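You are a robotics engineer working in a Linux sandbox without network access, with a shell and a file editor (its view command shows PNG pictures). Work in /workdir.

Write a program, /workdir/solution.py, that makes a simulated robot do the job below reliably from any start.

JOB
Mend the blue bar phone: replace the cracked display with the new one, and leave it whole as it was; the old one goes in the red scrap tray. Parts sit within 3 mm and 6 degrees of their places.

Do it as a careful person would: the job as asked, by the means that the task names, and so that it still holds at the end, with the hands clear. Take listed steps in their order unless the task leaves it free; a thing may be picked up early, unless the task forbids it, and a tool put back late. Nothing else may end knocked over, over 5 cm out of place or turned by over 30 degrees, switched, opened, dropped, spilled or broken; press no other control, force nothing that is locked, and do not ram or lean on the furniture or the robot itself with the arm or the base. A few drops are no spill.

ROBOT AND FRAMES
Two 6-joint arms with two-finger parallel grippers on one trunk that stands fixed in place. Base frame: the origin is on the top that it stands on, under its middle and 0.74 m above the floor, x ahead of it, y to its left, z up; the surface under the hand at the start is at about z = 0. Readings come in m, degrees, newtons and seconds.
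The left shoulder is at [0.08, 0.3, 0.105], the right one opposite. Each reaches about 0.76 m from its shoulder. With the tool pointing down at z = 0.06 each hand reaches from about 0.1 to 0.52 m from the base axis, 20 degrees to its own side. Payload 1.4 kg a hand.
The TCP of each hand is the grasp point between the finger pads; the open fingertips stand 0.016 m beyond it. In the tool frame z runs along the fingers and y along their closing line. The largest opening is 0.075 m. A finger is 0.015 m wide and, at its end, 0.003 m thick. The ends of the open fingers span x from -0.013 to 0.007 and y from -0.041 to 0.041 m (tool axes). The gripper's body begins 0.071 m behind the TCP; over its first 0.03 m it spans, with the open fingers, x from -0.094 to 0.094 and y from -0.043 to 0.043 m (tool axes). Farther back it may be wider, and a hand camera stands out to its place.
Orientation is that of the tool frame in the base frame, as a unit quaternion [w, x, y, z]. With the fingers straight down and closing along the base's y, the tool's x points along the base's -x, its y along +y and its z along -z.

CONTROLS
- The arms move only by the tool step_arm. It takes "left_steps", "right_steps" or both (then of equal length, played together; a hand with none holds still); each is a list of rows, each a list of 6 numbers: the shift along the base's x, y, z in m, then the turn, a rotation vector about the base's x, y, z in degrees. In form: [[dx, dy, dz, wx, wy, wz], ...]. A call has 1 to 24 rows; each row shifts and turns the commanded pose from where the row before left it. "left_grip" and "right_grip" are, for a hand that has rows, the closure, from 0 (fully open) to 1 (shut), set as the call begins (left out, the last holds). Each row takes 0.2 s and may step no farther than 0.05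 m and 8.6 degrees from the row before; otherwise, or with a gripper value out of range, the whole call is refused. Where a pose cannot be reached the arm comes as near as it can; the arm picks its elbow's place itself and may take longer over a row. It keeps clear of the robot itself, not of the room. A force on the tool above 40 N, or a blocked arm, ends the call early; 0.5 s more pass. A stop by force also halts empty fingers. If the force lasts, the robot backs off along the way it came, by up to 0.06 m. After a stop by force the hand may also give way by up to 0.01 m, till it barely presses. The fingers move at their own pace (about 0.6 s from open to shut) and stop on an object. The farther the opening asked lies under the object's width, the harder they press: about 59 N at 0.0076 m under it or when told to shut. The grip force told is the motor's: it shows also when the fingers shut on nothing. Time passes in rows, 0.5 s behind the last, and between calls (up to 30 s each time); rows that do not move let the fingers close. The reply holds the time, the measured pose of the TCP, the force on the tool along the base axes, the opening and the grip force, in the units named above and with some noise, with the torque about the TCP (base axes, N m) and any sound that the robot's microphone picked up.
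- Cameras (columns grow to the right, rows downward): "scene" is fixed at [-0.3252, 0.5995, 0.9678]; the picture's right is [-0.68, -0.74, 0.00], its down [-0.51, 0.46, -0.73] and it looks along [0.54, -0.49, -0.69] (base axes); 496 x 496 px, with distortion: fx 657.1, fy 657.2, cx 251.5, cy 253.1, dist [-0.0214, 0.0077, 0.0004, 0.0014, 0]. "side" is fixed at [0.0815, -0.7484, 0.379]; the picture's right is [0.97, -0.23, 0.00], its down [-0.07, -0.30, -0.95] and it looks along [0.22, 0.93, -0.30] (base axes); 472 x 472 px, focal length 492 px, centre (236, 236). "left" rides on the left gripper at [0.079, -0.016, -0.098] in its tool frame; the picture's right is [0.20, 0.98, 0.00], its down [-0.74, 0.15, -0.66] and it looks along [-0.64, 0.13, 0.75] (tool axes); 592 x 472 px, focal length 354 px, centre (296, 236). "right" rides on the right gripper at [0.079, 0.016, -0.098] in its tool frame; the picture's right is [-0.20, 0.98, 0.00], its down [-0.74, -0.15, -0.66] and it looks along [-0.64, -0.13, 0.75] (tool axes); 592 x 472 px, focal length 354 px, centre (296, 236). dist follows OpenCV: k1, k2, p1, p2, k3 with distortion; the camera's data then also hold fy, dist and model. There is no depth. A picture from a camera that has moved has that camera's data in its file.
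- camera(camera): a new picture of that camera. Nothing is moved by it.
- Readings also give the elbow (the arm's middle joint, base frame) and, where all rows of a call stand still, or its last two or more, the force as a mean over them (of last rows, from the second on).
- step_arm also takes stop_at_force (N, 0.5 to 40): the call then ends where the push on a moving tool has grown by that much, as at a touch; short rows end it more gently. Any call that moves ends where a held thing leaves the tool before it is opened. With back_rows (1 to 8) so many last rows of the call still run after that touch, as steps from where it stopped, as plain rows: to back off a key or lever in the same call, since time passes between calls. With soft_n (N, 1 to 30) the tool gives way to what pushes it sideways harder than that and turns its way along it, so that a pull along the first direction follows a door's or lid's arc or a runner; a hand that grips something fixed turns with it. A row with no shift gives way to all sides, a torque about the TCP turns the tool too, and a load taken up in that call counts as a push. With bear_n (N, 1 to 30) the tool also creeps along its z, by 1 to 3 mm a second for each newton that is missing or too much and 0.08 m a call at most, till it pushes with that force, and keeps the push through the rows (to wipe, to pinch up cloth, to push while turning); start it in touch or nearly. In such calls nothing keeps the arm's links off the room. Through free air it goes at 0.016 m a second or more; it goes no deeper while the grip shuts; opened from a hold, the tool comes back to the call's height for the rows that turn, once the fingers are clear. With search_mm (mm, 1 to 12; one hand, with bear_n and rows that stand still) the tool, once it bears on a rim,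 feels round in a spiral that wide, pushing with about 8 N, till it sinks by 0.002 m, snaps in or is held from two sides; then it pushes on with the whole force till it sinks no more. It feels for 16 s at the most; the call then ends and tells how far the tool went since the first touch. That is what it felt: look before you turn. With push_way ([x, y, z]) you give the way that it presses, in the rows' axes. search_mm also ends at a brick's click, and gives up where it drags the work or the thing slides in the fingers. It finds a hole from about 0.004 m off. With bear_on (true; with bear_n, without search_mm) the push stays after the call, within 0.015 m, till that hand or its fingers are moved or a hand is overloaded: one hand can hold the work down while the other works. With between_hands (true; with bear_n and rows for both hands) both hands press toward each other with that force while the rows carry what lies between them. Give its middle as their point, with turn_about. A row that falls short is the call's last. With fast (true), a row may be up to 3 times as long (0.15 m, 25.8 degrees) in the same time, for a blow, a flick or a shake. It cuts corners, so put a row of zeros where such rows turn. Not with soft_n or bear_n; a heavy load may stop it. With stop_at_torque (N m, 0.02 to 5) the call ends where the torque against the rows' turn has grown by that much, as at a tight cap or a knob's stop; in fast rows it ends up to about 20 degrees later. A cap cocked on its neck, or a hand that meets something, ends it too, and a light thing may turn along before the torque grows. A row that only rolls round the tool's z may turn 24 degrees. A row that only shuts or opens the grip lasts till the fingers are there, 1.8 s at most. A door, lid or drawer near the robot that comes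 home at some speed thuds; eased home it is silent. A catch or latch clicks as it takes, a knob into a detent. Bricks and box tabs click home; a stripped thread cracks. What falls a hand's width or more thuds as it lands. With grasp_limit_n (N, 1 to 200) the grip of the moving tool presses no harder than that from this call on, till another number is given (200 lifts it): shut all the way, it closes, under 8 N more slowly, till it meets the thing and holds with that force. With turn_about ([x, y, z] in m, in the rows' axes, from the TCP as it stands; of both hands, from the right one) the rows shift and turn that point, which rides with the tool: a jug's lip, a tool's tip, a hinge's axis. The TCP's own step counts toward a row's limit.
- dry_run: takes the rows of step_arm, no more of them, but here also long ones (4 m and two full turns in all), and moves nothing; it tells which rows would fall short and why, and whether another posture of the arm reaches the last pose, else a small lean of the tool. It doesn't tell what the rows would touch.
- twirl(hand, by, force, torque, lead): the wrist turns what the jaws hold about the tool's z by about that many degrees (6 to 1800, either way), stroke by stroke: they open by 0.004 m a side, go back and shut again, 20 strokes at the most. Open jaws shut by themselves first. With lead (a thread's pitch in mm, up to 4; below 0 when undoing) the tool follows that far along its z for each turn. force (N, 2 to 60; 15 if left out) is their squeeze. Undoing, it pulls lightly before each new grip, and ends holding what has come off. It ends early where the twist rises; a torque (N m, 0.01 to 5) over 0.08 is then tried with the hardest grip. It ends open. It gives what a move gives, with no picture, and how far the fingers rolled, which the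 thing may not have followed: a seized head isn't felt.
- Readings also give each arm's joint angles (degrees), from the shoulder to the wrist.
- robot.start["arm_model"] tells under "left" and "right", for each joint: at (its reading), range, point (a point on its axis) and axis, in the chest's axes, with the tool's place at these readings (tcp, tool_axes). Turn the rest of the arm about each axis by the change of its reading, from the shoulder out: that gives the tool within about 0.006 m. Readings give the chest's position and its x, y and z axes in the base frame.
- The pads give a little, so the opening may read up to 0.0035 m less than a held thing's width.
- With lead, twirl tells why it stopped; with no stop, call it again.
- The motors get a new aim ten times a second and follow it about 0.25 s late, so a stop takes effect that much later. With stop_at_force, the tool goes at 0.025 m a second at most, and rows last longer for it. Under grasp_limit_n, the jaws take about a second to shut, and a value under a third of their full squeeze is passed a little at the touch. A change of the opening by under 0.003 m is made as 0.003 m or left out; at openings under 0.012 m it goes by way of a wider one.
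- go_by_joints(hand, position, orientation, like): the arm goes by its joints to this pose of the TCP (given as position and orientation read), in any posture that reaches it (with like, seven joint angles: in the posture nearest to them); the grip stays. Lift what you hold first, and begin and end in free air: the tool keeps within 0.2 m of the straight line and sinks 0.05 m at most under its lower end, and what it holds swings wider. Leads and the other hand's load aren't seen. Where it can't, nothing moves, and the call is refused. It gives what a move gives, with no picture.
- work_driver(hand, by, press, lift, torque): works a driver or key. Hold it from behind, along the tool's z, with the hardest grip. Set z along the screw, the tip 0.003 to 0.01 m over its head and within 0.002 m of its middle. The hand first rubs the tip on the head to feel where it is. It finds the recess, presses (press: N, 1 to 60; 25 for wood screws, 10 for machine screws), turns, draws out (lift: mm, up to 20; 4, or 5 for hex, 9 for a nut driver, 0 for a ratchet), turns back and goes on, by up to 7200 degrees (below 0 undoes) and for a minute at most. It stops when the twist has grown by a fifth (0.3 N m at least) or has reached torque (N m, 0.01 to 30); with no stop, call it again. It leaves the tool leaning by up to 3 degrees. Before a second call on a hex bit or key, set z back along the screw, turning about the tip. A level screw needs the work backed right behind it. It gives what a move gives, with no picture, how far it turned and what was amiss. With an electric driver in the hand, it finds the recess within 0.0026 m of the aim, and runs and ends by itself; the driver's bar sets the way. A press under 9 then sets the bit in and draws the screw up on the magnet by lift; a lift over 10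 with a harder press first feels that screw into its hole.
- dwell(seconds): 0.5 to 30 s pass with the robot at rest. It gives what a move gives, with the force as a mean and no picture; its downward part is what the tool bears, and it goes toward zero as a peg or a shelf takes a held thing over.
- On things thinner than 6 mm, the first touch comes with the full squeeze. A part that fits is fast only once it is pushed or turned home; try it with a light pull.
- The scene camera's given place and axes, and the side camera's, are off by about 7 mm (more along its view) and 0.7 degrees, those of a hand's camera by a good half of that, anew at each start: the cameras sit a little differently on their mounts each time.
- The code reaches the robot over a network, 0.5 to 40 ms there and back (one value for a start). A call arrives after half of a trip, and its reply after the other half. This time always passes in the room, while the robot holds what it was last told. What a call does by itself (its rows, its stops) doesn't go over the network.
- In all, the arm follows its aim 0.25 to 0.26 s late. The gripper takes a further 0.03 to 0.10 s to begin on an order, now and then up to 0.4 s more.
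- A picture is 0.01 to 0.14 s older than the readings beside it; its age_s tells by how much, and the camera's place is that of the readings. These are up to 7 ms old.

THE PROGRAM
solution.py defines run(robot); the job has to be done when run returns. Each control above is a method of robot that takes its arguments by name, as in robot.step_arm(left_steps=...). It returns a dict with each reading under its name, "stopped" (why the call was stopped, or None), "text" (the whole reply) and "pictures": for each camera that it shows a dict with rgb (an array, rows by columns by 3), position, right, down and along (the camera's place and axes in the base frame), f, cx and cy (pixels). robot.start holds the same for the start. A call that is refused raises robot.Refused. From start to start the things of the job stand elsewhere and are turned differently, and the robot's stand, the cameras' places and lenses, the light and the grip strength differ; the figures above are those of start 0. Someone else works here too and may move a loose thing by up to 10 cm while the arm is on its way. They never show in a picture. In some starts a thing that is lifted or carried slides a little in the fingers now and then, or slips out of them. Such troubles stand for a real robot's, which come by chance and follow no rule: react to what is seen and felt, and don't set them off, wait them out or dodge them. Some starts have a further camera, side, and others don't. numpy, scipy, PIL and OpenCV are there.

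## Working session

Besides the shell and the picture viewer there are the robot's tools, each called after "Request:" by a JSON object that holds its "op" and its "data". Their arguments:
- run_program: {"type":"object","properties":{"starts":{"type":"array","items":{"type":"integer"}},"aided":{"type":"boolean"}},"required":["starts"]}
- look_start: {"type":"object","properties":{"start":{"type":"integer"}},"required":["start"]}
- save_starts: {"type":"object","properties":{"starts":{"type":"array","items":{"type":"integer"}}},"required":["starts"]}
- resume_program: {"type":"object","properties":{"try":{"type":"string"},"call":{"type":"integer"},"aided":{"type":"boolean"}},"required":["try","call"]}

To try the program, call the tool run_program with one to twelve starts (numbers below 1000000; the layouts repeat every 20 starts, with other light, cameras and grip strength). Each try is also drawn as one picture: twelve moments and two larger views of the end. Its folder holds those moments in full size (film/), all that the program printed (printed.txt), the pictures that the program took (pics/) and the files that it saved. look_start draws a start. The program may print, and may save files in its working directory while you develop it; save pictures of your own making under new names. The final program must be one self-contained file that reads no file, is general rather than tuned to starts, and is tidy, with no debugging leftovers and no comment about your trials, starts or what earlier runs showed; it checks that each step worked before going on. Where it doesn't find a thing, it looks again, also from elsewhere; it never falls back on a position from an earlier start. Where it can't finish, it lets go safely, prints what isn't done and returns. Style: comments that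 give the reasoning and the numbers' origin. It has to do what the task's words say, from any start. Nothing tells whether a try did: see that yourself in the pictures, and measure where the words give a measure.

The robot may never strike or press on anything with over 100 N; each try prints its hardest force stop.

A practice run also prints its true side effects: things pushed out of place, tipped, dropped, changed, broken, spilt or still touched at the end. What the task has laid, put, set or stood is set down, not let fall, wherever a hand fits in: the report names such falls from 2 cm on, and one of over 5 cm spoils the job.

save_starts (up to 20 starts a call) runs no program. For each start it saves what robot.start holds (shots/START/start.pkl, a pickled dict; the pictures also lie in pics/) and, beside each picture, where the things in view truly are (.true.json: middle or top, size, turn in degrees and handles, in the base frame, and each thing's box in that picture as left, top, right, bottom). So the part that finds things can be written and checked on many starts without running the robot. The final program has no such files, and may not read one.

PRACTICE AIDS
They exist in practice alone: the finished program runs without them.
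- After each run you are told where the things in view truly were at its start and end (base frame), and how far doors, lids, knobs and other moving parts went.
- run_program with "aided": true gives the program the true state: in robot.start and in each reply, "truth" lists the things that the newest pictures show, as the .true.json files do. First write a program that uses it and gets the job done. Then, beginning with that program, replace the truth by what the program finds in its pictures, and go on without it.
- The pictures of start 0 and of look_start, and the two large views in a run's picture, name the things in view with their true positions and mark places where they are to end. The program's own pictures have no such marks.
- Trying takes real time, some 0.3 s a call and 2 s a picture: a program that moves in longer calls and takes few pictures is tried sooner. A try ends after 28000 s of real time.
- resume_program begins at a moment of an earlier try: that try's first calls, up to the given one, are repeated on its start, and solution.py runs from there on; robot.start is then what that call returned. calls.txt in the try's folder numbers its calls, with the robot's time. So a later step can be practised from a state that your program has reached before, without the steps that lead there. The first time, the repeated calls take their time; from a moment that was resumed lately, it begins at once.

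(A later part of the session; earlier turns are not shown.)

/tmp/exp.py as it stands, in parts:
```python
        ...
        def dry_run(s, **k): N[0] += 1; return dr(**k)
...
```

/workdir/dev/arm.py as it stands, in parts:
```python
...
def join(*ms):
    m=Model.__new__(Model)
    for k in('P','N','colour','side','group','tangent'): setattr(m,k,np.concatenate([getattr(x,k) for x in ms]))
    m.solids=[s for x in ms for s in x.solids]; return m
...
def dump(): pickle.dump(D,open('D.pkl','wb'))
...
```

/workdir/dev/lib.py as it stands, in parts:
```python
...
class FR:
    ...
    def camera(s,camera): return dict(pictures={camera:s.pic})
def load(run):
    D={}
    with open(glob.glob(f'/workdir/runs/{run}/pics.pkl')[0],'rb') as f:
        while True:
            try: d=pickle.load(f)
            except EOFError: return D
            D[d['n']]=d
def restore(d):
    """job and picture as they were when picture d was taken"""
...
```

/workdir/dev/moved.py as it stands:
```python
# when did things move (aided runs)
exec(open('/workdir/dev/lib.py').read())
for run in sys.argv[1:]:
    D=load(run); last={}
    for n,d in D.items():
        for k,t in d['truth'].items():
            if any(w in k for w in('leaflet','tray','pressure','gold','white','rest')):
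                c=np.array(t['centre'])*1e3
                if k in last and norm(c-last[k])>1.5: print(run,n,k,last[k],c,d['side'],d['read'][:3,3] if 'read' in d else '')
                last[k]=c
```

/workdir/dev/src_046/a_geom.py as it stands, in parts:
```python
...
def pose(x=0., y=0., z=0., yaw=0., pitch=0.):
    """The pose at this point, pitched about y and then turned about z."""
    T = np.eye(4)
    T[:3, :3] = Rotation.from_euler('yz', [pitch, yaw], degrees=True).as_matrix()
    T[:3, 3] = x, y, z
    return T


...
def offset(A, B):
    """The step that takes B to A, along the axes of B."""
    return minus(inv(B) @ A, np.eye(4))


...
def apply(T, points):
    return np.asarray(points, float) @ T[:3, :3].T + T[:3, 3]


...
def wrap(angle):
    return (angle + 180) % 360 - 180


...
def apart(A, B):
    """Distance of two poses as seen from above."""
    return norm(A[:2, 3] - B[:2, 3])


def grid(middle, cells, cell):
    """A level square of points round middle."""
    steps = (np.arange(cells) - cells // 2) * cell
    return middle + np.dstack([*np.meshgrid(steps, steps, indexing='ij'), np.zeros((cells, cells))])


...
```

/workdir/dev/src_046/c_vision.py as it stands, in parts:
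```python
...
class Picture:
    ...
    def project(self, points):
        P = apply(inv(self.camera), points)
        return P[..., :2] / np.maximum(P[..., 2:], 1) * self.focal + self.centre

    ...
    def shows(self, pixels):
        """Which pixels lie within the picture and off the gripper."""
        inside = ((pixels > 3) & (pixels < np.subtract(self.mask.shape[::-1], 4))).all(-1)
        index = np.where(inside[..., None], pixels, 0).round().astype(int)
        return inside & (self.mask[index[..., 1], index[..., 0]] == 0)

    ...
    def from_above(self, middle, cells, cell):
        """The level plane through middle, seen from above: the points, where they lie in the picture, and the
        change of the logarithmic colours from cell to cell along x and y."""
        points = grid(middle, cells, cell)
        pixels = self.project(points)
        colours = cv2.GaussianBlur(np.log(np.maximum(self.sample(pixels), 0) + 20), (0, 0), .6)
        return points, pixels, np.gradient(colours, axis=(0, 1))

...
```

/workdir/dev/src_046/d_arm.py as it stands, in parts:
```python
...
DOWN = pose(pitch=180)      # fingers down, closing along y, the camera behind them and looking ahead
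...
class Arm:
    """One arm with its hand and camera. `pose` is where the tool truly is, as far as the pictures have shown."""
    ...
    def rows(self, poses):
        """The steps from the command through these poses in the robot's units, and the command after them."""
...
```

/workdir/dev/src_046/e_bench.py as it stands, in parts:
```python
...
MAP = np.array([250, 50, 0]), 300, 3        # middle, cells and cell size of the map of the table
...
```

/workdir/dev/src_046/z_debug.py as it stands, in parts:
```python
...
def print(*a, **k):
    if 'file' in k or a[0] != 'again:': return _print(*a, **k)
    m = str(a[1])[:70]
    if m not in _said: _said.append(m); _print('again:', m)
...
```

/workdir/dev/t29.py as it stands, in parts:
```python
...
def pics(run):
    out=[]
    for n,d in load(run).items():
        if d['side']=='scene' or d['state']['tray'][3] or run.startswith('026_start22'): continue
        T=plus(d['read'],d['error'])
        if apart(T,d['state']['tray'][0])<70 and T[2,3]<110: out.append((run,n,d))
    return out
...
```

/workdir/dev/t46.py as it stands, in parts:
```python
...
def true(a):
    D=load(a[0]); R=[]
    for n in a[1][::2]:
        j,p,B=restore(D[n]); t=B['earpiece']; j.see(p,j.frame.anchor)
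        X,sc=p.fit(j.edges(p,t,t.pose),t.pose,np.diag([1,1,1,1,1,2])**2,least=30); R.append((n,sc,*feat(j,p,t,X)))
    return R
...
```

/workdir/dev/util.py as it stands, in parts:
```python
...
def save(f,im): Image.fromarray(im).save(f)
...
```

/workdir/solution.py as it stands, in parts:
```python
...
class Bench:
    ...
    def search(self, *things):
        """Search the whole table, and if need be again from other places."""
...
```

View /tmp/m.png

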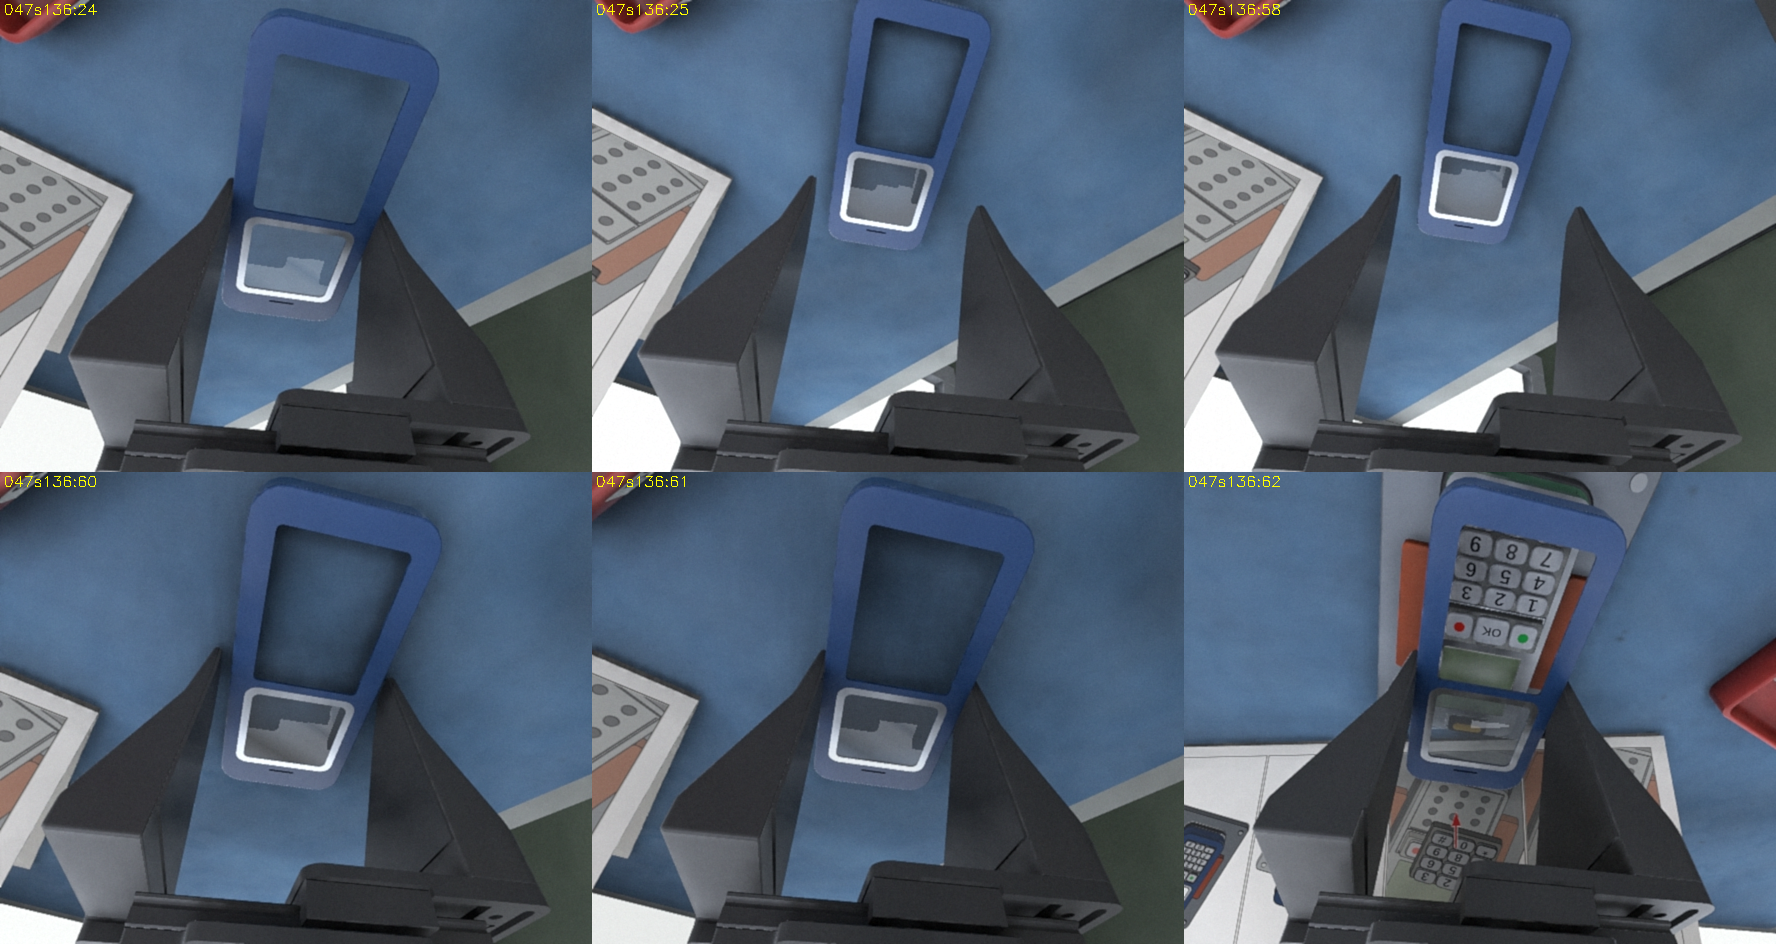

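```bash
cd /workdir/dev; cat lib.py | head -40; python3 - <<'E'
exec(open('/workdir/dev/lib.py').read())
import glob,json
for s in range(20):
    T={}
    for f in glob.glob(f'/workdir/shots/{s}/pics/*.true.json')+glob.glob(f'/workdir/shots/{s}/*.true.json'):
        j=json.load(open(f)); j=j if isinstance(j,list) else j.get('things',j)
        for t in j:
            if 'centre' in t: T[t['name']]=t
    def g(n): 
        t=T.get(n); return '(%4.0f %4.0f y%4.0f)'%(t['centre'][0]*1e3,t['centre'][1]*1e3,wrap(t['yaw']+90)) if t else '-'
    t=T.get('bar phone leaflet'); X=pose(*np.multiply(t['centre'][:2],1e3),0,t['yaw']+90) if t else pose()
    print(s,'phone',g('rear housing'),'new',g('new display'),'tray',g('red scrap tray'),'leaf',g('bar phone leaflet'),apply(X,[[-96,-210,0],[-96,210,0]])[:,:2].round().ravel(),'press',g('screen press leaflet'))
E
```

```text
import pickle,glob,sys,os,time
from PIL import Image
for f in('a_geom','b_models','c_vision','d_arm','e_bench','f_job'): exec(open(f'/workdir/dev/src/{f}.py').read())
np.set_printoptions(suppress=True,linewidth=200,precision=1)
I=np.eye(4)
class FR:
    start=pickle.load(open('/workdir/shots/0/start.pkl','rb'))
    def camera(s,camera): return dict(pictures={camera:s.pic})
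def load(run):
    D={}
    with open(glob.glob(f'/workdir/runs/{run}/pics.pkl')[0],'rb') as f:
        while True:
            try: d=pickle.load(f)
            except EOFError: return D
            D[d['n']]=d
def restore(d):
    """job and picture as they were when picture d was taken"""
    r=FR(); r.pic=dict(d['pic'],rgb=cv2.imdecode(d['pic']['rgb'],1)); j=Job(r)
    B={t.name:t for t in j.things+[j.table]}; B.update({a.side:a for a in j.arms})
    if d['side']!='scene':
        a=B[d['side']]; a.read,a.error,a.mount,a.width=d['read'],d['error'],d['mount'],d['width']; p=a.photo()
    else: p=Picture(r.pic,camera_pose(r.pic))
    for t in j.things:
        if t.name not in d['state']: continue
        T,b,f,lost=d['state'][t.name]
        if b: t.put(B[b],T,next(F for F in(FIXED,LEVEL,ASKEW,HELD) if F[2]==0 and f[2]==0 and (F[0]==0)==(f[0]==0) or (F==f).all()))
        t.lost=lost
    return j,p,B
def edges_of(j,p,t,T):
    return j.edges(p,t,T,False)
def draw(p,sets,s=3,box=None,pad=25):
    uvs=[p.project(apply(T,e[:,:3])) for e,T in sets]
    if box is None: A=np.concatenate(uvs); box=np.r_[np.maximum(A.min(0)-pad,0),A.max(0)+pad].astype(int)
    l,t,r,b=box
    im=cv2.resize(p.rgb[t:b,l:r].clip(0,255).astype(np.uint8),None,fx=s,fy=s,interpolation=cv2.INTER_CUBIC)
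    for (e,T),uv in zip(sets,uvs):
        if not len(e): continue
        f,a,w=p.trace(e,T,2); m=((uv-f)*a).sum(1)
        for (u,v),ok in zip(uv,(w>0)&(abs(m)<1)): cv2.circle(im,(int((u-l+.5)*s),int((v-t+.5)*s)),1,(0,255,0) if ok else (255,0,255),-1)
    return im
0 phone ( 356 -130 y   0) new ( 388   10 y 136) tray ( 218   88 y -25) leaf ( 617   25 y   1) [ 525. -187.  517.  233.] press ( 619 -545 y   0)
1 phone ( 356  -80 y   0) new ( 304   87 y 177) tray ( 235  214 y -32) leaf ( 619  -19 y  -1) [ 519. -227.  527.  193.] press ( 619 -495 y   0)
2 phone ( 306 -130 y   0) new ( 460 -168 y -43) tray ( 221   41 y-126) leaf ( 561   95 y  -2) [ 458. -112.  472.  308.] press ( 569 -545 y   0)
3 phone ( 356  -80 y   0) new ( 350 -199 y-175) tray ( 231  332 y  25) leaf ( 581   95 y   1) [ 489. -117.  481.  303.] press ( 619 -495 y   0)
4 phone ( 306 -130 y   0) new ( 200  -56 y -37) tray ( 266  245 y  17) leaf ( 442  130 y  -3) [335. -75. 357. 345.] press ( 569 -545 y   0)
5 phone ( 256  -80 y   0) new (  81   61 y-145) tray ( 263  144 y -28) leaf ( 483  -25 y  -7) [ 362. -222.  413.  195.] press ( 519 -495 y   0)
6 phone ( 206  -30 y   0) new ( 253 -119 y -64) tray ( 248  131 y-122) leaf ( 454    7 y   1) [ 362. -205.  354.  215.] press ( 469 -445 y   0)
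7 phone ( 256  120 y   0) new ( 257  337 y  77) tray (  77  494 y   5) leaf ( 495  365 y   2) [406. 152. 392. 572.] press ( 519 -295 y   0)
8 phone ( 356 -130 y   0) new ( 119  -40 y 135) tray ( 294  152 y-167) leaf ( 565  -38 y  -8) [ 441. -233.  499.  183.] press ( 619 -545 y   0)
9 phone ( 256 -130 y   0) new ( 339  -29 y -94) tray ( 244  258 y  18) leaf ( 520   15 y   0) [ 424. -195.  424.  225.] press ( 519 -545 y   0)
10 phone ( 256  -80 y   0) new ( 232  112 y-150) tray ( 273  243 y  -2) leaf ( 478  158 y -10) [347. -32. 420. 381.] press ( 519 -495 y   0)
11 phone ( 356 -130 y   0) new ( 429   86 y -55) tray ( 317  128 y  14) leaf ( 588   37 y   2) [ 499. -176.  485.  244.] press ( 619 -545 y   0)
12 phone ( 356  -80 y   0) new ( 127  -15 y -78) tray ( 271   56 y-122) leaf ( 566  181 y  -3) [459. -24. 481. 396.] press ( 619 -495 y   0)
13 phone ( 306 -130 y   0) new ( 303  -39 y  21) tray ( 163  239 y   3) leaf ( 526  -99 y  -4) [ 416. -302.  445.  117.] press ( 569 -545 y   0)
14 phone ( 356  -80 y   0) new ( 392   96 y -87) tray ( 283  151 y 156) leaf ( 579   85 y  -9) [ 451. -107.  517.  307.] press ( 619 -495 y   0)
15 phone ( 356  -80 y   0) new ( 509 -154 y 164) tray ( 249   31 y  -5) leaf ( 555  161 y   2) [466. -52. 452. 368.] press ( 619 -495 y   0)
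16 phone ( 206  -30 y   0) new ( 111 -118 y  73) tray ( 192  153 y-110) leaf ( 415   32 y   9) [ 353. -190.  287.  224.] press ( 469 -445 y   0)
17 phone ( 356  220 y   0) new ( 209  382 y -12) tray ( 185  592 y  19) leaf ( 542  478 y   0) [446. 268. 446. 688.] press ( 619 -195 y   0)
18 phone ( 206 -130 y   0) new ( 188   -2 y-150) tray ( 138  172 y  34) leaf ( 411  -84 y  -5) [ 297. -285.  334.  134.] press ( 469 -545 y   0)
19 phone ( 256  -80 y   0) new ( 263  101 y-158) tray ( 276  221 y  -3) leaf ( 474  185 y  -2) [371. -22. 385. 398.] press ( 519 -495 y   0)
```

```bash
cd /workdir/dev; python3 - <<'E'
exec(open('/workdir/dev/lib.py').read())
D=load('047_start136')
T={}
for n in range(1,16): T.update(D[n]['truth'])
ims=[]
for n in range(1,16):
    j,p,B=restore(D[n])
    im=p.rgb.clip(0,255).astype(np.uint8).copy()
    for k in('bar phone leaflet','screen press leaflet'):
        t=T[k]; X=pose(*np.multiply(t['centre'][:2],1e3),0,t['yaw']+90)
        P=np.array([[-96,-210,0],[-96,210,0],[38,210,265],[38,-210,265],[-96,-210,0]])
        pts=np.concatenate([np.linspace(a,b,30) for a,b in zip(P,P[1:])])
        W=apply(X,pts); ok=apply(inv(p.camera),W)[:,2]>20
        for u,v in p.project(W[ok]): cv2.circle(im,(int(u),int(v)),2,(255,0,255),-1)
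    im=cv2.resize(im,(330,264)); cv2.putText(im,str(n),(3,20),0,.7,(255,255,0),2); ims.append(im)
Image.fromarray(np.vstack([np.hstack(ims[i:i+5]) for i in(0,5,10)])).save('/tmp/m.png')
E
```

```text
(no output)
```

View /tmp/m.png

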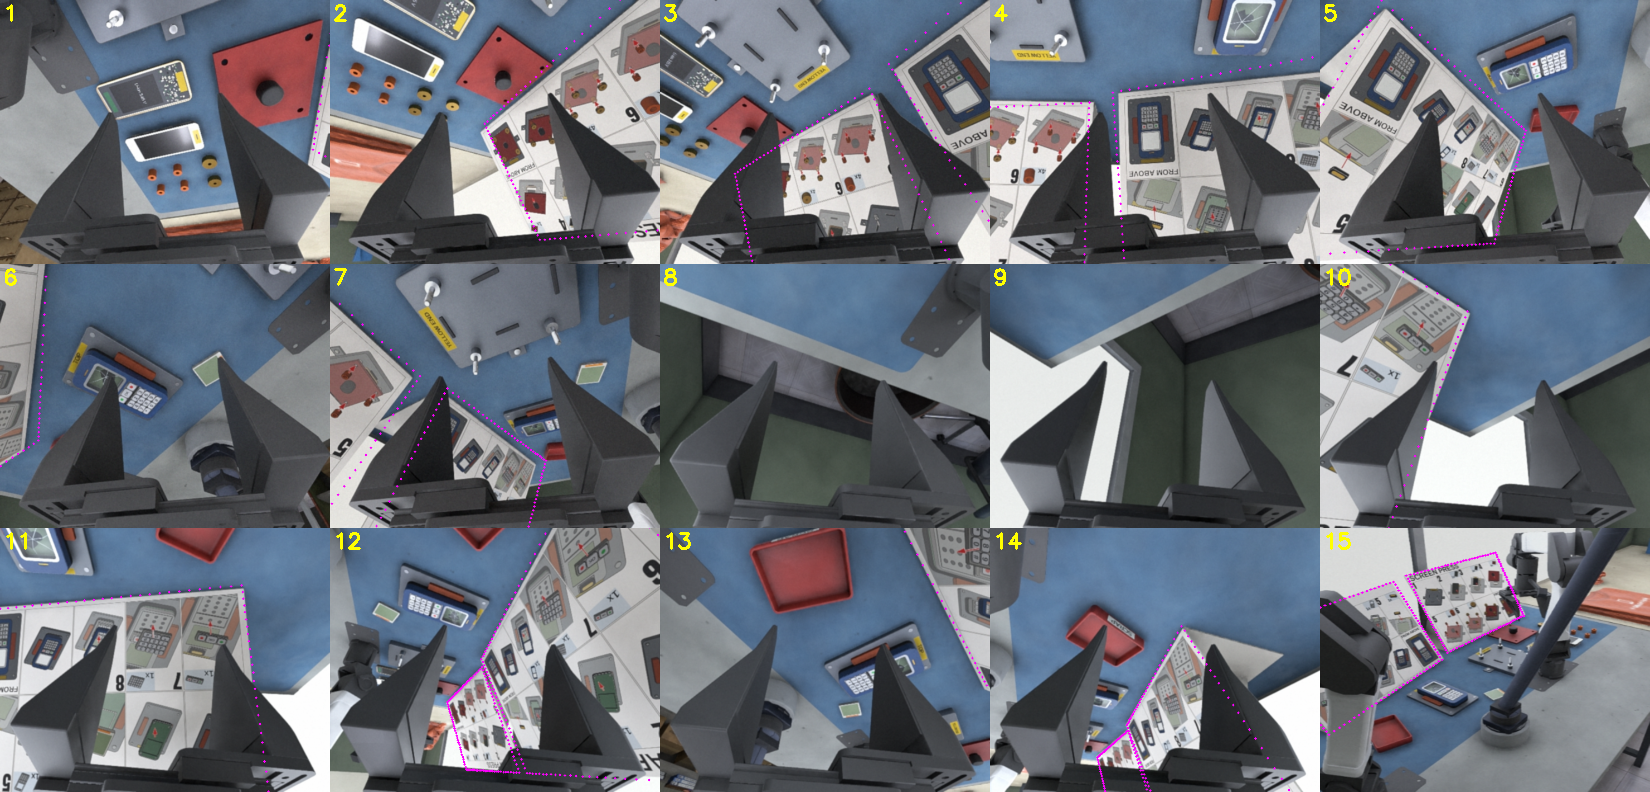

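```bash
cd /workdir/dev; cat > t60.py <<'E'
exec(open('/workdir/dev/lib.py').read())
import re
from multiprocessing import Pool
def one(r):
    D={}
    with open(r+'/pics.pkl','rb') as f:
        for _ in range(18):
            d=pickle.load(f); D[d['n']]=d
    T={}; M={}
    for n in D: T.update(D[n]['truth'])
    for n in (16,17,18):
        if 'mount' in D[n]: M[D[n]['side']]=D[n]['mount']
    E=np.full((MAP[1],MAP[1]),1e-3); G=np.zeros((MAP[1],MAP[1],3))
    for n in range(1,16):
        d=D[n]
        if d['side'] in M: d=dict(d,mount=M[d['side']])
        j,p,B=restore(d)
        points,pixels,slopes=p.from_above(*MAP)
        w=p.shows(pixels)*(300/norm(points-p.camera[:3,3],axis=2))**4/p.doubt[0]
        E+=w; G+=w[...,None]*slopes[0]
    return os.path.basename(r),G/E[...,None],T
runs=[r for r in sorted(glob.glob('/workdir/runs/04[4-7]_start*'))]
with Pool(4) as P: R=P.map(one,runs)
pickle.dump(R,open('t60.pkl','wb')); print(len(R),sorted({int(r[0].split('start')[1])%20 for r in R}))
E
nproc; time python3 t60.py
cat > t61.py <<'E'
exec(open('/workdir/dev/lib.py').read())
R=pickle.load(open('t60.pkl','rb')); seen={}
for r in R: seen[int(r[0].split('start')[1])%20]=r
ims=[]
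for k in sorted(seen):
    name,G,T=seen[k]
    s=cv2.blur(G[...,:2].min(2),(5,9))*9
    s=cv2.blur(G[...,:2].mean(2),(5,9))*9
    im=np.dstack([np.clip(128+s*160,0,255)]*3).astype(np.uint8)
    im[s>.3]=(255,200,0); im[s>.45]=(255,0,0)
    for n in('bar phone leaflet','screen press leaflet'):
        if n in T:
            t=T[n]; X=pose(*np.multiply(t['centre'][:2],1e3),0,t['yaw']+90)
            for P in apply(X,[[-96,-210,0],[-96,210,0]]):
                i,j=((P-MAP[0])[:2]/3+150).astype(int); cv2.circle(im,(int(j),int(i)),3,(0,0,255),-1)
    im=np.ascontiguousarray(im[:80:-1,::-1]); cv2.putText(im,str(k),(3,210),0,.7,(0,255,255),2); ims.append(im)
ims+=[ims[0]*0]*(20-len(ims))
Image.fromarray(np.vstack([np.hstack(ims[i:i+5]) for i in(0,5,10,15)])).save('/tmp/m.png')
E
python3 t61.py
```

```text
2
36 [0, 1, 2, 3, 4, 5, 6, 7, 8, 9, 10, 11, 12, 13, 14, 15, 16, 17, 18, 19]
real	0m7.230s
user	0m12.853s
sys	0m0.690s
```

View /tmp/m.png

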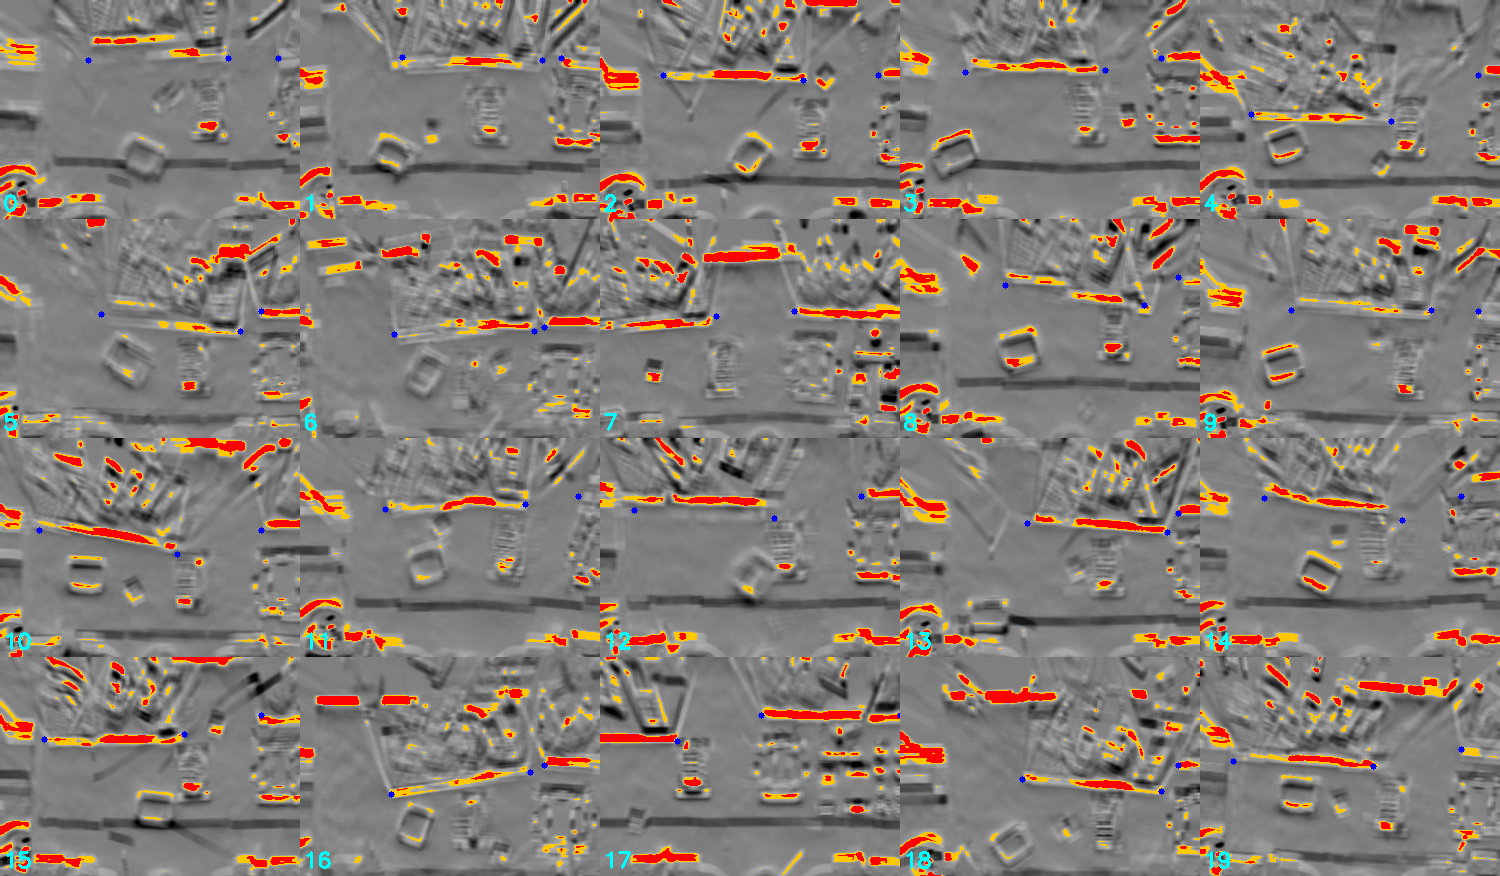

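```bash
cd /workdir/dev; cat > t62.py <<'E'
exec(open('/workdir/dev/lib.py').read())
R=pickle.load(open('t60.pkl','rb')); seen={}
for r in R: seen[int(r[0].split('start')[1])%20]=r
ims=[]
for k in sorted(seen):
    name,G,T=seen[k]
    C=np.load(f'/workdir/runs/{name}/map.npy')
    im=np.dstack([np.clip(C*500,0,255)]*3).astype(np.uint8)
    m=(cv2.blur(C,(9,9))>.06).astype(np.uint8)
    m=cv2.morphologyEx(m,cv2.MORPH_OPEN,np.ones((45,65),np.uint8))
    im[...,1]=np.maximum(im[...,1],m*90)
    for n in('bar phone leaflet','screen press leaflet'):
        if n in T:
            t=T[n]; X=pose(*np.multiply(t['centre'][:2],1e3),0,t['yaw']+90)
            for P in apply(X,[[-96,-210,0],[-96,210,0]]):
                i,j=((P-MAP[0])[:2]/3+150).astype(int); cv2.circle(im,(int(j),int(i)),3,(255,0,0),-1)
    im=np.ascontiguousarray(im[:80:-1,::-1]); cv2.putText(im,str(k),(3,210),0,.7,(0,255,255),2); ims.append(im)
Image.fromarray(np.vstack([np.hstack(ims[i:i+5]) for i in(0,5,10,15)])).save('/tmp/m.png')
E
python3 t62.py; python3 moved.py $(cd ../runs; ls -d 04[4-7]_start*) | cut -c1-150; for r in $(cd ../runs; ls -d 0[34]*_start*); do s=${r##*start}; [ $((s%20)) = 16 ] && [ -f ../runs/$r/log.txt ] && echo $r $(grep -h 'lay .* cover' ../runs/$r/log.txt | head -2 | cut -c12-); done
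```

```text
044_start62 39 bar phone leaflet [561.  95. 133.] [572.  99. 133.] right [ 463.2 -167.4   39.2]
044_start62 40 bar phone leaflet [572.  99. 133.] [576. 100. 133.] right [ 463.8 -166.8   27.4]
044_start64 20 bar phone leaflet [442. 130. 133.] [444. 131. 133.] right [ 305.9 -129.4   56.7]
044_start64 21 bar phone leaflet [444. 131. 133.] [446. 135. 133.] right [ 307.2 -126.9   35.4]
044_start64 33 bar phone leaflet [446. 135. 133.] [448. 137. 133.] right [ 334.3 -125.2   42.2]
044_start64 34 bar phone leaflet [448. 137. 133.] [450. 140. 133.] right [ 329.5 -126.    32.3]
044_start76 24 red scrap tray [192. 153.  10.] [192. 157.  10.] left [175.7  94.5  71.1]
044_start78 29 bar phone leaflet [411. -85. 133.] [416. -88. 133.] right [ 197.7 -225.2   27.4]
045_start82 53 red scrap tray [221.  41.  10.] [222.  43.  10.] right [210.6  -0.6  75.9]
045_start82 62 bar phone leaflet [561.  95. 133.] [573. 100. 133.] right [ 461.6 -167.    35.9]
045_start82 63 bar phone leaflet [573. 100. 133.] [575. 101. 133.] right [ 459.  -168.6   24. ]
045_start82 64 bar phone leaflet [575. 101. 133.] [577. 102. 133.] right [ 460.1 -166.6   22.1]
046_start107 36 red scrap tray [ 77. 494.  10.] [ 80. 493.  10.] left [ 86.9 467.5  72.4]
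046_start109 48 red scrap tray [244. 258.  10.] [245. 262.  10.] left [235.6 259.8  72. ]
046_start109 53 bar phone leaflet [520.  15. 133.] [527.  18. 133.] right [385.2   4.6  42.1]
046_start109 54 bar phone leaflet [527.  18. 133.] [529.  18. 133.] right [382.8   8.7  35.6]
046_start110 51 red scrap tray [273. 243.  10.] [278. 244.  10.] left [249.5 248.6  73.2]
046_start111 39 red scrap tray [316. 129.  10.] [318. 129.  10.] right [310.8 127.1  49.2]
046_start114 37 red scrap tray [283. 151.  10.] [280. 155.  10.] right [272.8 173.5  45.5]
047_start122 41 bar phone leaflet [561.  95. 133.] [571.  99. 133.] right [ 462.3 -166.7   38.3]
047_start122 42 bar phone leaflet [571.  99. 133.] [574. 100. 133.] right [ 462.3 -167.6   28.6]
047_start122 43 bar phone leaflet [574. 100. 133.] [576. 100. 133.] right [ 459.6 -168.2   25. ]
047_start122 44 bar phone leaflet [576. 100. 133.] [578. 101. 133.] right [ 459.2 -166.3   19.1]
047_start124 20 bar phone leaflet [442. 130. 133.] [443. 132. 133.] right [ 307.1 -129.4   53.7]
047_start124 21 bar phone leaflet [443. 132. 133.] [443. 137. 133.] right [ 306.1 -125.8   35.1]
047_start124 33 bar phone leaflet [444. 138. 133.] [449. 143. 133.] right [ 331.4 -127.4   32.4]
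047_start136 24 bar phone leaflet [415.  32. 133.] [417.  34. 133.] left [220.9 282.   53.2]
047_start136 62 bar phone leaflet [417.  34. 133.] [405. -86. 133.] left [209.3 -28.6  62.4]
047_start136 62 screen press leaflet [ 469. -445.  133.] [ 478. -514.  133.] left [209.3 -28.6  62.4]
047_start138 29 bar phone leaflet [411. -85. 133.] [413. -85. 133.] right [ 205.9 -240.1   35.2]
043_start56 lay left cover table (190 71 0.0 y-2 t0.0) lay left cover table (217 353 0.0 y24 t0.0)
044_start76 lay left cover table (190 71 0.0 y-1 t0.0)
045_start96 lay left cover table (190 74 0.0 y-1 t0.0)
047_start136 lay left cover table (190 74 0.0 y-2 t0.0) lay left cover table (220 284 0.0 y28 t0.0)
```

View /tmp/m.png

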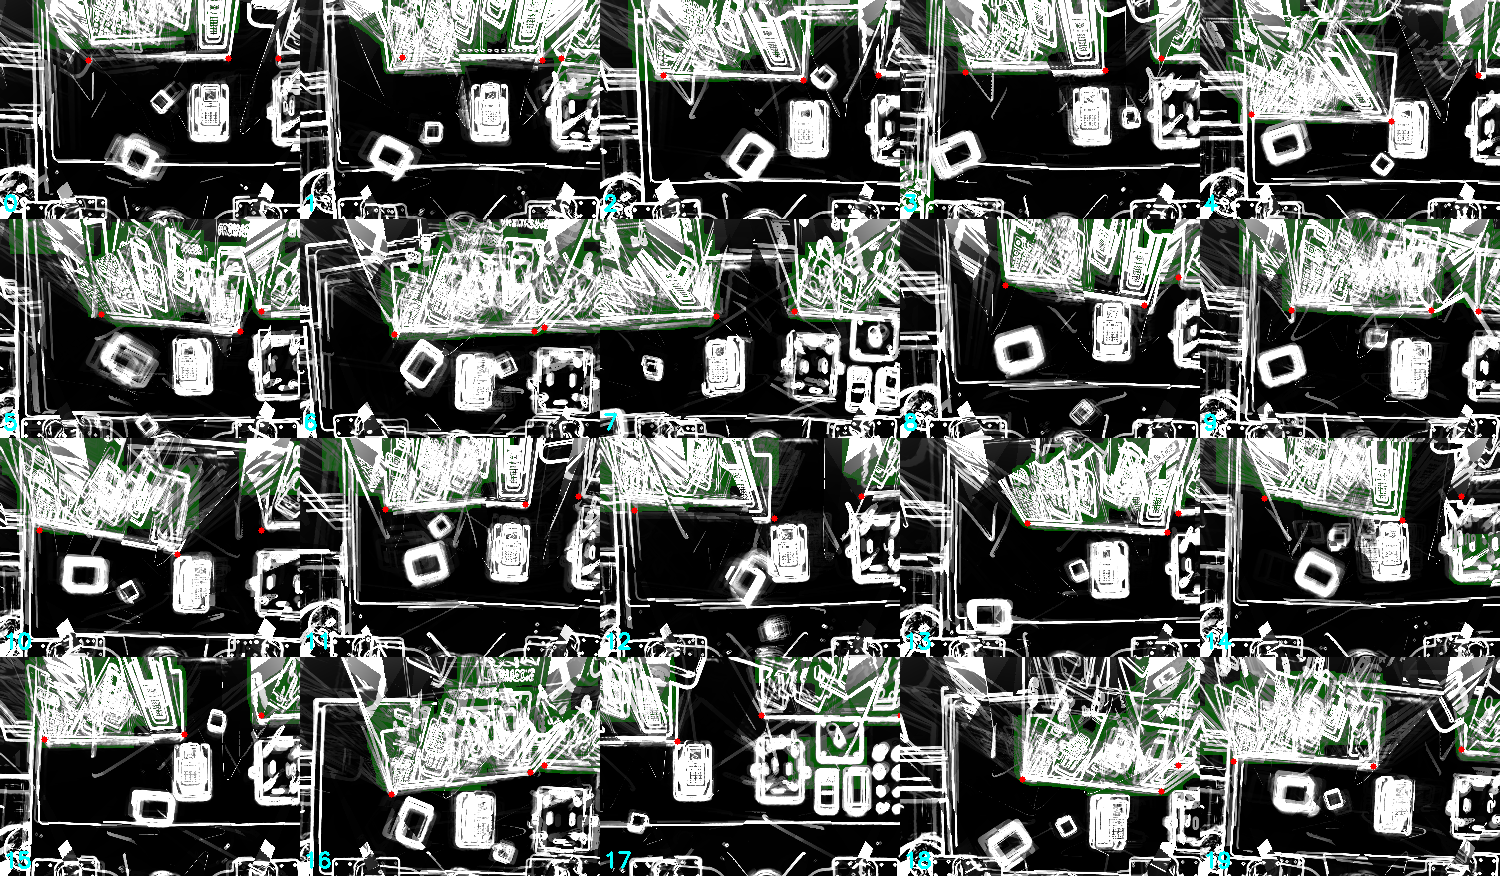

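```bash
cd /workdir/dev; cat > t63.py <<'E'
exec(open('/workdir/dev/lib.py').read())
R=pickle.load(open('t60.pkl','rb'))
def find(C,gain,w,wl,ends):
    points,edges=grid(*MAP),np.minimum(C*gain,1)
    best,yaws=np.zeros(C.shape),np.zeros(C.shape)
    for yaw in range(-20,21,2):
        x,y,_=np.moveaxis(apply(pose(yaw=-yaw),grid(np.zeros(3),171,MAP[2])),2,0)
        on=abs(y)<210
        A=on*(x>-4)*(x<w); B=on*(x<-4)*(x>-w)+ends*(~on)*(abs(y)<240)*(abs(x)<10); L=on*(abs(x)<4)
        m=cv2.filter2D(edges,-1,A/A.sum()*(1-wl)+L/L.sum()*wl-B/B.sum())
        yaws[m>best]=yaw; best=np.maximum(best,m)
    best[points[...,0]<240]=0
    out=[]
    for _ in range(3):
        i=np.unravel_index(best.argmax(),best.shape); out.append((best[i],pose(*points[i],yaws[i])))
        best[abs(points[...,1]-points[i][1])<380]=0
    return out
for args in [(3,25,0,0),(3,25,.5,0),(2,25,.5,2),(1,25,.5,2),(2,40,.5,4),(5,25,.5,2)]:
    E=[];rows=[]
    for name,G,T in R:
        C=np.load(f'/workdir/runs/{name}/map.npy'); F=find(C,*args)
        t=T['bar phone leaflet']; X=pose(*np.multiply(t['centre'][:2],1e3),0,t['yaw']+90)@pose(-96)
        s,Y=min(F,key=lambda f:apart(f[1],X))
        ex=apply(inv(X)@Y,[[0,-210,0],[0,210,0]])[:,0]; E.append([*ex,offset(Y,X)[1],s])
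        rows.append('%s %s  others %s'%(name,np.round(E[-1],2),[(round(a,2),int(b[0,3]),int(b[1,3])) for a,b in F if b is not Y and a>.1]))
    E=np.array(E); print(args,'mean',E.mean(0),'sd',E.std(0),'max',abs(E).max(0),'min score %.2f'%E[:,3].min())
    if args==(2,25,.5,2): keep=rows
print('\n'.join(keep))
E
time python3 t63.py
```

```text
(3, 25, 0, 0) mean [-8.3 -0.2 12.7  0.7] sd [10.5 17.2 56.5  0.1] max [ 30.   60.9 153.3   0.8] min score 0.44
(3, 25, 0.5, 0) mean [-4.7  3.  21.7  0.6] sd [10.7 16.5 60.2  0.1] max [ 32.9  44.6 188.5   0.8] min score 0.30
(2, 25, 0.5, 2) mean [-6.1  0.8  9.7  0.5] sd [29.  34.8 59.6  0.1] max [151.5 180.7 269.1   0.7] min score 0.31
(1, 25, 0.5, 2) mean [-8.8 -1.5 24.   0.4] sd [53.8 56.5 52.9  0.1] max [239.4 261.4 150.7   0.5] min score 0.24
(2, 40, 0.5, 4) mean [-0.6  8.7 30.6  0.5] sd [15.3 16.8 50.   0.1] max [ 63.2  41.2 144.6   0.7] min score 0.37
(5, 25, 0.5, 2) mean [-14.9 -12.   -8.5   0.6] sd [35.1 43.3 77.1  0.1] max [152.8 182.  293.3   0.7] min score 0.40
044_start62 [ 8.  -6.7  8.7  0.5]  others [(np.float64(0.39), 427, 497), (np.float64(0.31), 244, -277)]
044_start64 [ -4.3 -11.6  34.6   0.6]  others [(np.float64(0.28), 658, -352)]
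044_start66 [-0.6  6.7  2.6  0.6]  others [(np.float64(0.44), 367, -373), (np.float64(0.21), 631, 407)]
044_start76 [-3.4  3.9  9.1  0.7]  others [(np.float64(0.45), 367, -355), (np.float64(0.25), 571, 497)]
044_start78 [-2.8  4.5 -2.3  0.6]  others [(np.float64(0.37), 385, 491)]
044_start79 [  0.2  14.9 -18.1   0.6]  others [(np.float64(0.3), 439, -391)]
045_start82 [ 7.8 -6.9 14.7  0.5]  others [(np.float64(0.4), 424, 497), (np.float64(0.31), 673, -346)]
045_start83 [-16.2  20.4   4.6   0.6]  others [(np.float64(0.56), 262, -397), (np.float64(0.27), 352, 497)]
045_start88 [-151.4 -180.8 -269.1    0.5]  others [(np.float64(0.36), 349, 464)]
045_start89 [-10.3   4.3  -4.    0.6]  others [(np.float64(0.25), 427, 497), (np.float64(0.17), 397, -370)]
045_start96 [-4.4  3.   3.2  0.7]  others [(np.float64(0.41), 364, -361), (np.float64(0.24), 568, 497)]
045_start97 [-1.  -1.  -2.   0.5]  others [(np.float64(0.48), 268, 95), (np.float64(0.41), 241, -349)]
046_start100 [ 60.2  38.2 124.8   0.3]  others [(np.float64(0.46), 271, -271)]
046_start101 [ 12.8 -38.4  46.1   0.4]  others [(np.float64(0.47), 253, -373), (np.float64(0.25), 325, 497)]
046_start103 [-16.3  20.3  -1.4   0.6]  others [(np.float64(0.54), 259, -400), (np.float64(0.24), 460, 473)]
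046_start105 [-10.9  -3.6 -12.7   0.5]  others [(np.float64(0.19), 337, 467)]
046_start107 [-23.8  -9.2  15.9   0.4]  others [(np.float64(0.5), 400, -259)]
046_start108 [-11.5  46.9 147.5   0.3]  others [(np.float64(0.48), 268, -262)]
046_start109 [-21.9  21.9   8.    0.6]  others [(np.float64(0.31), 430, 497), (np.float64(0.23), 472, -358)]
046_start110 [ 5.1 19.8  1.5  0.5]  others [(np.float64(0.37), 430, -400)]
046_start111 [  4.7 -10.  -16.6   0.6]  others [(np.float64(0.34), 346, 485), (np.float64(0.28), 253, -364)]
046_start112 [34.6 27.3 75.7  0.5]  others [(np.float64(0.53), 268, -394)]
046_start113 [-3.3 -3.3  1.1  0.7]  others [(np.float64(0.31), 460, 473)]
046_start114 [-12.9  23.7  41.3   0.4]  others [(np.float64(0.37), 253, -319)]
047_start111 [  0.5   0.5 -13.7   0.6]  others [(np.float64(0.33), 346, 482), (np.float64(0.29), 250, -361)]
047_start114 [-12.9  23.7  41.3   0.4]  others [(np.float64(0.36), 253, -322)]
047_start115 [-22.   -7.3  69.9   0.5]  others [(np.float64(0.52), 259, -376)]
047_start117 [  3.3 -11.3   1.    0.5]  others [(np.float64(0.51), 265, 98), (np.float64(0.43), 508, -286)]
047_start119 [  3.1  17.8 -15.    0.6]  others [(np.float64(0.28), 316, -385)]
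047_start122 [ 7.7 -7.  17.7  0.5]  others [(np.float64(0.33), 433, 497), (np.float64(0.31), 463, -349)]
047_start124 [ -4.3 -11.6  34.6   0.5]  others [(np.float64(0.26), 241, -259)]
047_start126 [-0.6  6.7  2.6  0.6]  others [(np.float64(0.39), 364, -373), (np.float64(0.23), 538, 431)]
047_start131 [  0.3   0.3 -19.7   0.6]  others [(np.float64(0.31), 481, 473), (np.float64(0.29), 250, -367)]
047_start134 [-24.4  26.8  10.3   0.4]  others [(np.float64(0.48), 274, -400), (np.float64(0.24), 352, 491)]
047_start136 [-3.9  3.4  6.1  0.6]  others [(np.float64(0.42), 364, -358), (np.float64(0.17), 541, 428)]
047_start138 [-6.1  1.2  0.4  0.7]  others [(np.float64(0.44), 301, 464)]
real	0m28.360s
user	0m25.195s
sys	0m3.208s
```

```bash
cd /workdir/dev; cat src/a_geom.py src/b_models.py src/c_vision.py src/d_arm.py > /workdir/solution.py; cat >> /workdir/solution.py <<'E'

import re
def run(robot):
    for side, out in (('left', 0), ('left', -30), ('right', 0)):
        arm = Arm(robot, side)
        print(side, 'foot', arm.foot[:2, 3].round(), 'out', out)
        for z in (20, 45, 90):
            res = []
            for roll in (-135, -90, -60, -45, -35, -25, -12, 0, 12, 25, 35, 45, 60, 90, 135):
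                radii = list(range(220, 109, -5))
                P = [arm.foot @ pose(yaw=out) @ pose(r, 0, z, roll) @ DOWN for r in [260] + radii]
                t = robot.dry_run(**arm.rows(P)[0])['text']
                m = re.search(r'fall short: row (\d+).*?\(row \d+: ([^;]*)', t)
                res.append('%d:%s' % (roll, '%d%s' % (([260] + radii)[int(m[1]) - 1], '' if 'itself' in m[2] else '[' + m[2][:22] + ']') if m else '-'))
            print(z, ' '.join(res))
    print(t)
E
```

```text
(no output)
```

Request:
{"op": "run_program", "data": {"starts": [17], "aided": true}}

```text
start 17: the program ran to its end; ended at 2 s after 135 calls; force stops 0; side effects: none; picture: runs/048_start17/film.png
truly, at the start (base frame, m): new display middle [0.209, 0.382, 0.003], turned -102.0 degrees; earpiece middle [0.408, 0.22, 0.025], turned -90.0 degrees; call key strip middle [0.35, 0.22, 0.026], turned -90.0 degrees; number keypad middle [0.32, 0.22, 0.026], turned -90.0 degrees; rear housing middle [0.356, 0.22, 0.014], turned -90.0 degrees; steel inner frame middle [0.356, 0.22, 0.02], turned -90.0 degrees; blue front cover middle [0.356, 0.22, 0.023], turned -90.0 degrees; cracked display middle [0.38, 0.22, 0.019], turned -90.0 degrees; scrap tray top [0.185, 0.592, 0.004], turned -71.0 degrees; red pressure plate middle [0.451, -0.22, 0.017], turned 0.0 degrees; new white screen middle [0.296, -0.27, 0.015], turned -90.0 degrees; screen rest middle [0.296, -0.27, 0.007], turned -90.0 degrees; gold phone body middle [0.296, -0.18, 0.004], turned -90.0 degrees; bar phone leaflet middle [0.542, 0.478, 0.133], turned -90.0 degrees; screen press leaflet middle [0.619, -0.195, 0.133], turned -90.0 degrees; red scrap tray middle [0.185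, 0.592, 0.01], turned -71.0 degrees
truly, at the end (base frame, m): new display middle [0.209, 0.382, 0.003], turned -102.0 degrees; earpiece middle [0.408, 0.22, 0.025], turned -90.0 degrees; call key strip middle [0.35, 0.22, 0.026], turned -90.0 degrees; number keypad middle [0.32, 0.22, 0.026], turned -90.0 degrees; rear housing middle [0.356, 0.22, 0.014], turned -90.0 degrees; steel inner frame middle [0.356, 0.22, 0.02], turned -90.0 degrees; blue front cover middle [0.356, 0.22, 0.023], turned -90.0 degrees; cracked display middle [0.38, 0.22, 0.019], turned -90.0 degrees; scrap tray top [0.185, 0.592, 0.004], turned -71.0 degrees; red pressure plate middle [0.451, -0.22, 0.017], turned 0.0 degrees; new white screen middle [0.296, -0.27, 0.015], turned -90.0 degrees; screen rest middle [0.296, -0.27, 0.007], turned -90.0 degrees; gold phone body middle [0.296, -0.18, 0.004], turned -90.0 degrees; bar phone leaflet middle [0.542, 0.478, 0.133], turned -90.0 degrees; screen press leaflet middle [0.619, -0.195, 0.133], turned -90.0 degrees; red scrap tray middle [0.185, 0.592, 0.01], turned -71.0 degrees
[the arm would meet the] 135:260[joint 6 at its end (1 ]
left foot [ 60. 300.] out -30
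20 -135:260[joint 6 at its end (1 ] -90:130[the arm would meet the] -60:115[the arm would meet the] -45:120[the arm would meet the] -35:140[the arm would meet the] -25:155[the arm would meet the] -12:160[the arm would meet the] 0:160[the arm would meet the] 12:135[the arm would meet the] 25:110[the arm would meet the] 35:- 45:- 60:110[the arm would meet the] 90:125[the arm would meet the] 135:260[joint 6 at its end (1 ]
45 -135:260[joint 6 at its end (1 ] -90:125[the arm would meet the] -60:115[the arm would meet the] -45:110[the arm would meet the] -35:135[the arm would meet the] -25:150[the arm would meet the] -12:155[the arm would meet the] 0:150[the arm would meet the] 12:125[the arm would meet the] 25:- 35:- 45:- 60:115[the arm would meet the] 90:125[the arm would meet the] 135:260[joint 6 at its end (1 ]
90 -135:260[joint 6 at its end (1 ] -90:110[the arm would meet the] -60:- -45:- -35:- -25:- -12:110[the arm would meet the] 0:110[the arm would meet the] 12:- 25:- 35:- 45:- 60:- 90:115[the arm would meet the] 135:260[joint 6 at its end (1 ]
right foot [  60. -300.] out 0
20 -135:260[joint 6 at its end (1 ] -90:125[the arm would meet the] -60:115[the arm would meet the] -45:- -35:- -25:110[the arm would meet the] -12:135[the arm would meet the] 0:160[the arm would meet the] 12:160[the arm would meet the] 25:155[the arm would meet the] 35:140[the arm would meet the] 45:120[the arm would meet the] 60:115[the arm would meet the] 90:125[the arm would meet the] 135:260[joint 6 at its end (1 ]
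45 -135:260[joint 6 at its end (1 ] -90:125[the arm would meet the] -60:115[the arm would meet the] -45:- -35:- -25:- -12:125[the arm would meet the] 0:150[the arm would meet the] 12:155[the arm would meet the] 25:150[the arm would meet the] 35:135[the arm would meet the] 45:110[the arm would meet the] 60:115[the arm would meet the] 90:125[the arm would meet the] 135:260[joint 6 at its end (1 ]
90 -135:260[joint 6 at its end (1 ] -90:110[the arm would meet the] -60:- -45:- -35:- -25:- -12:- 0:110[the arm would meet the] 12:110[the arm would meet the] 25:- 35:- 45:- 60:- 90:110[the arm would meet the] 135:260[joint 6 at its end (1 ]
right hand would fall short: row 1, 2, 3, 4, 5, 6, 7, 8, 9, 10, 11, 12, 13, 14, 15, 16, 17, 18, 19, 20, 21, 22, 23, 24 (row 1: joint 6 at its end (1 is at the shoulder); short by 0.005 m and 8.0 degrees; no clear posture reaches the last pose from here)
```

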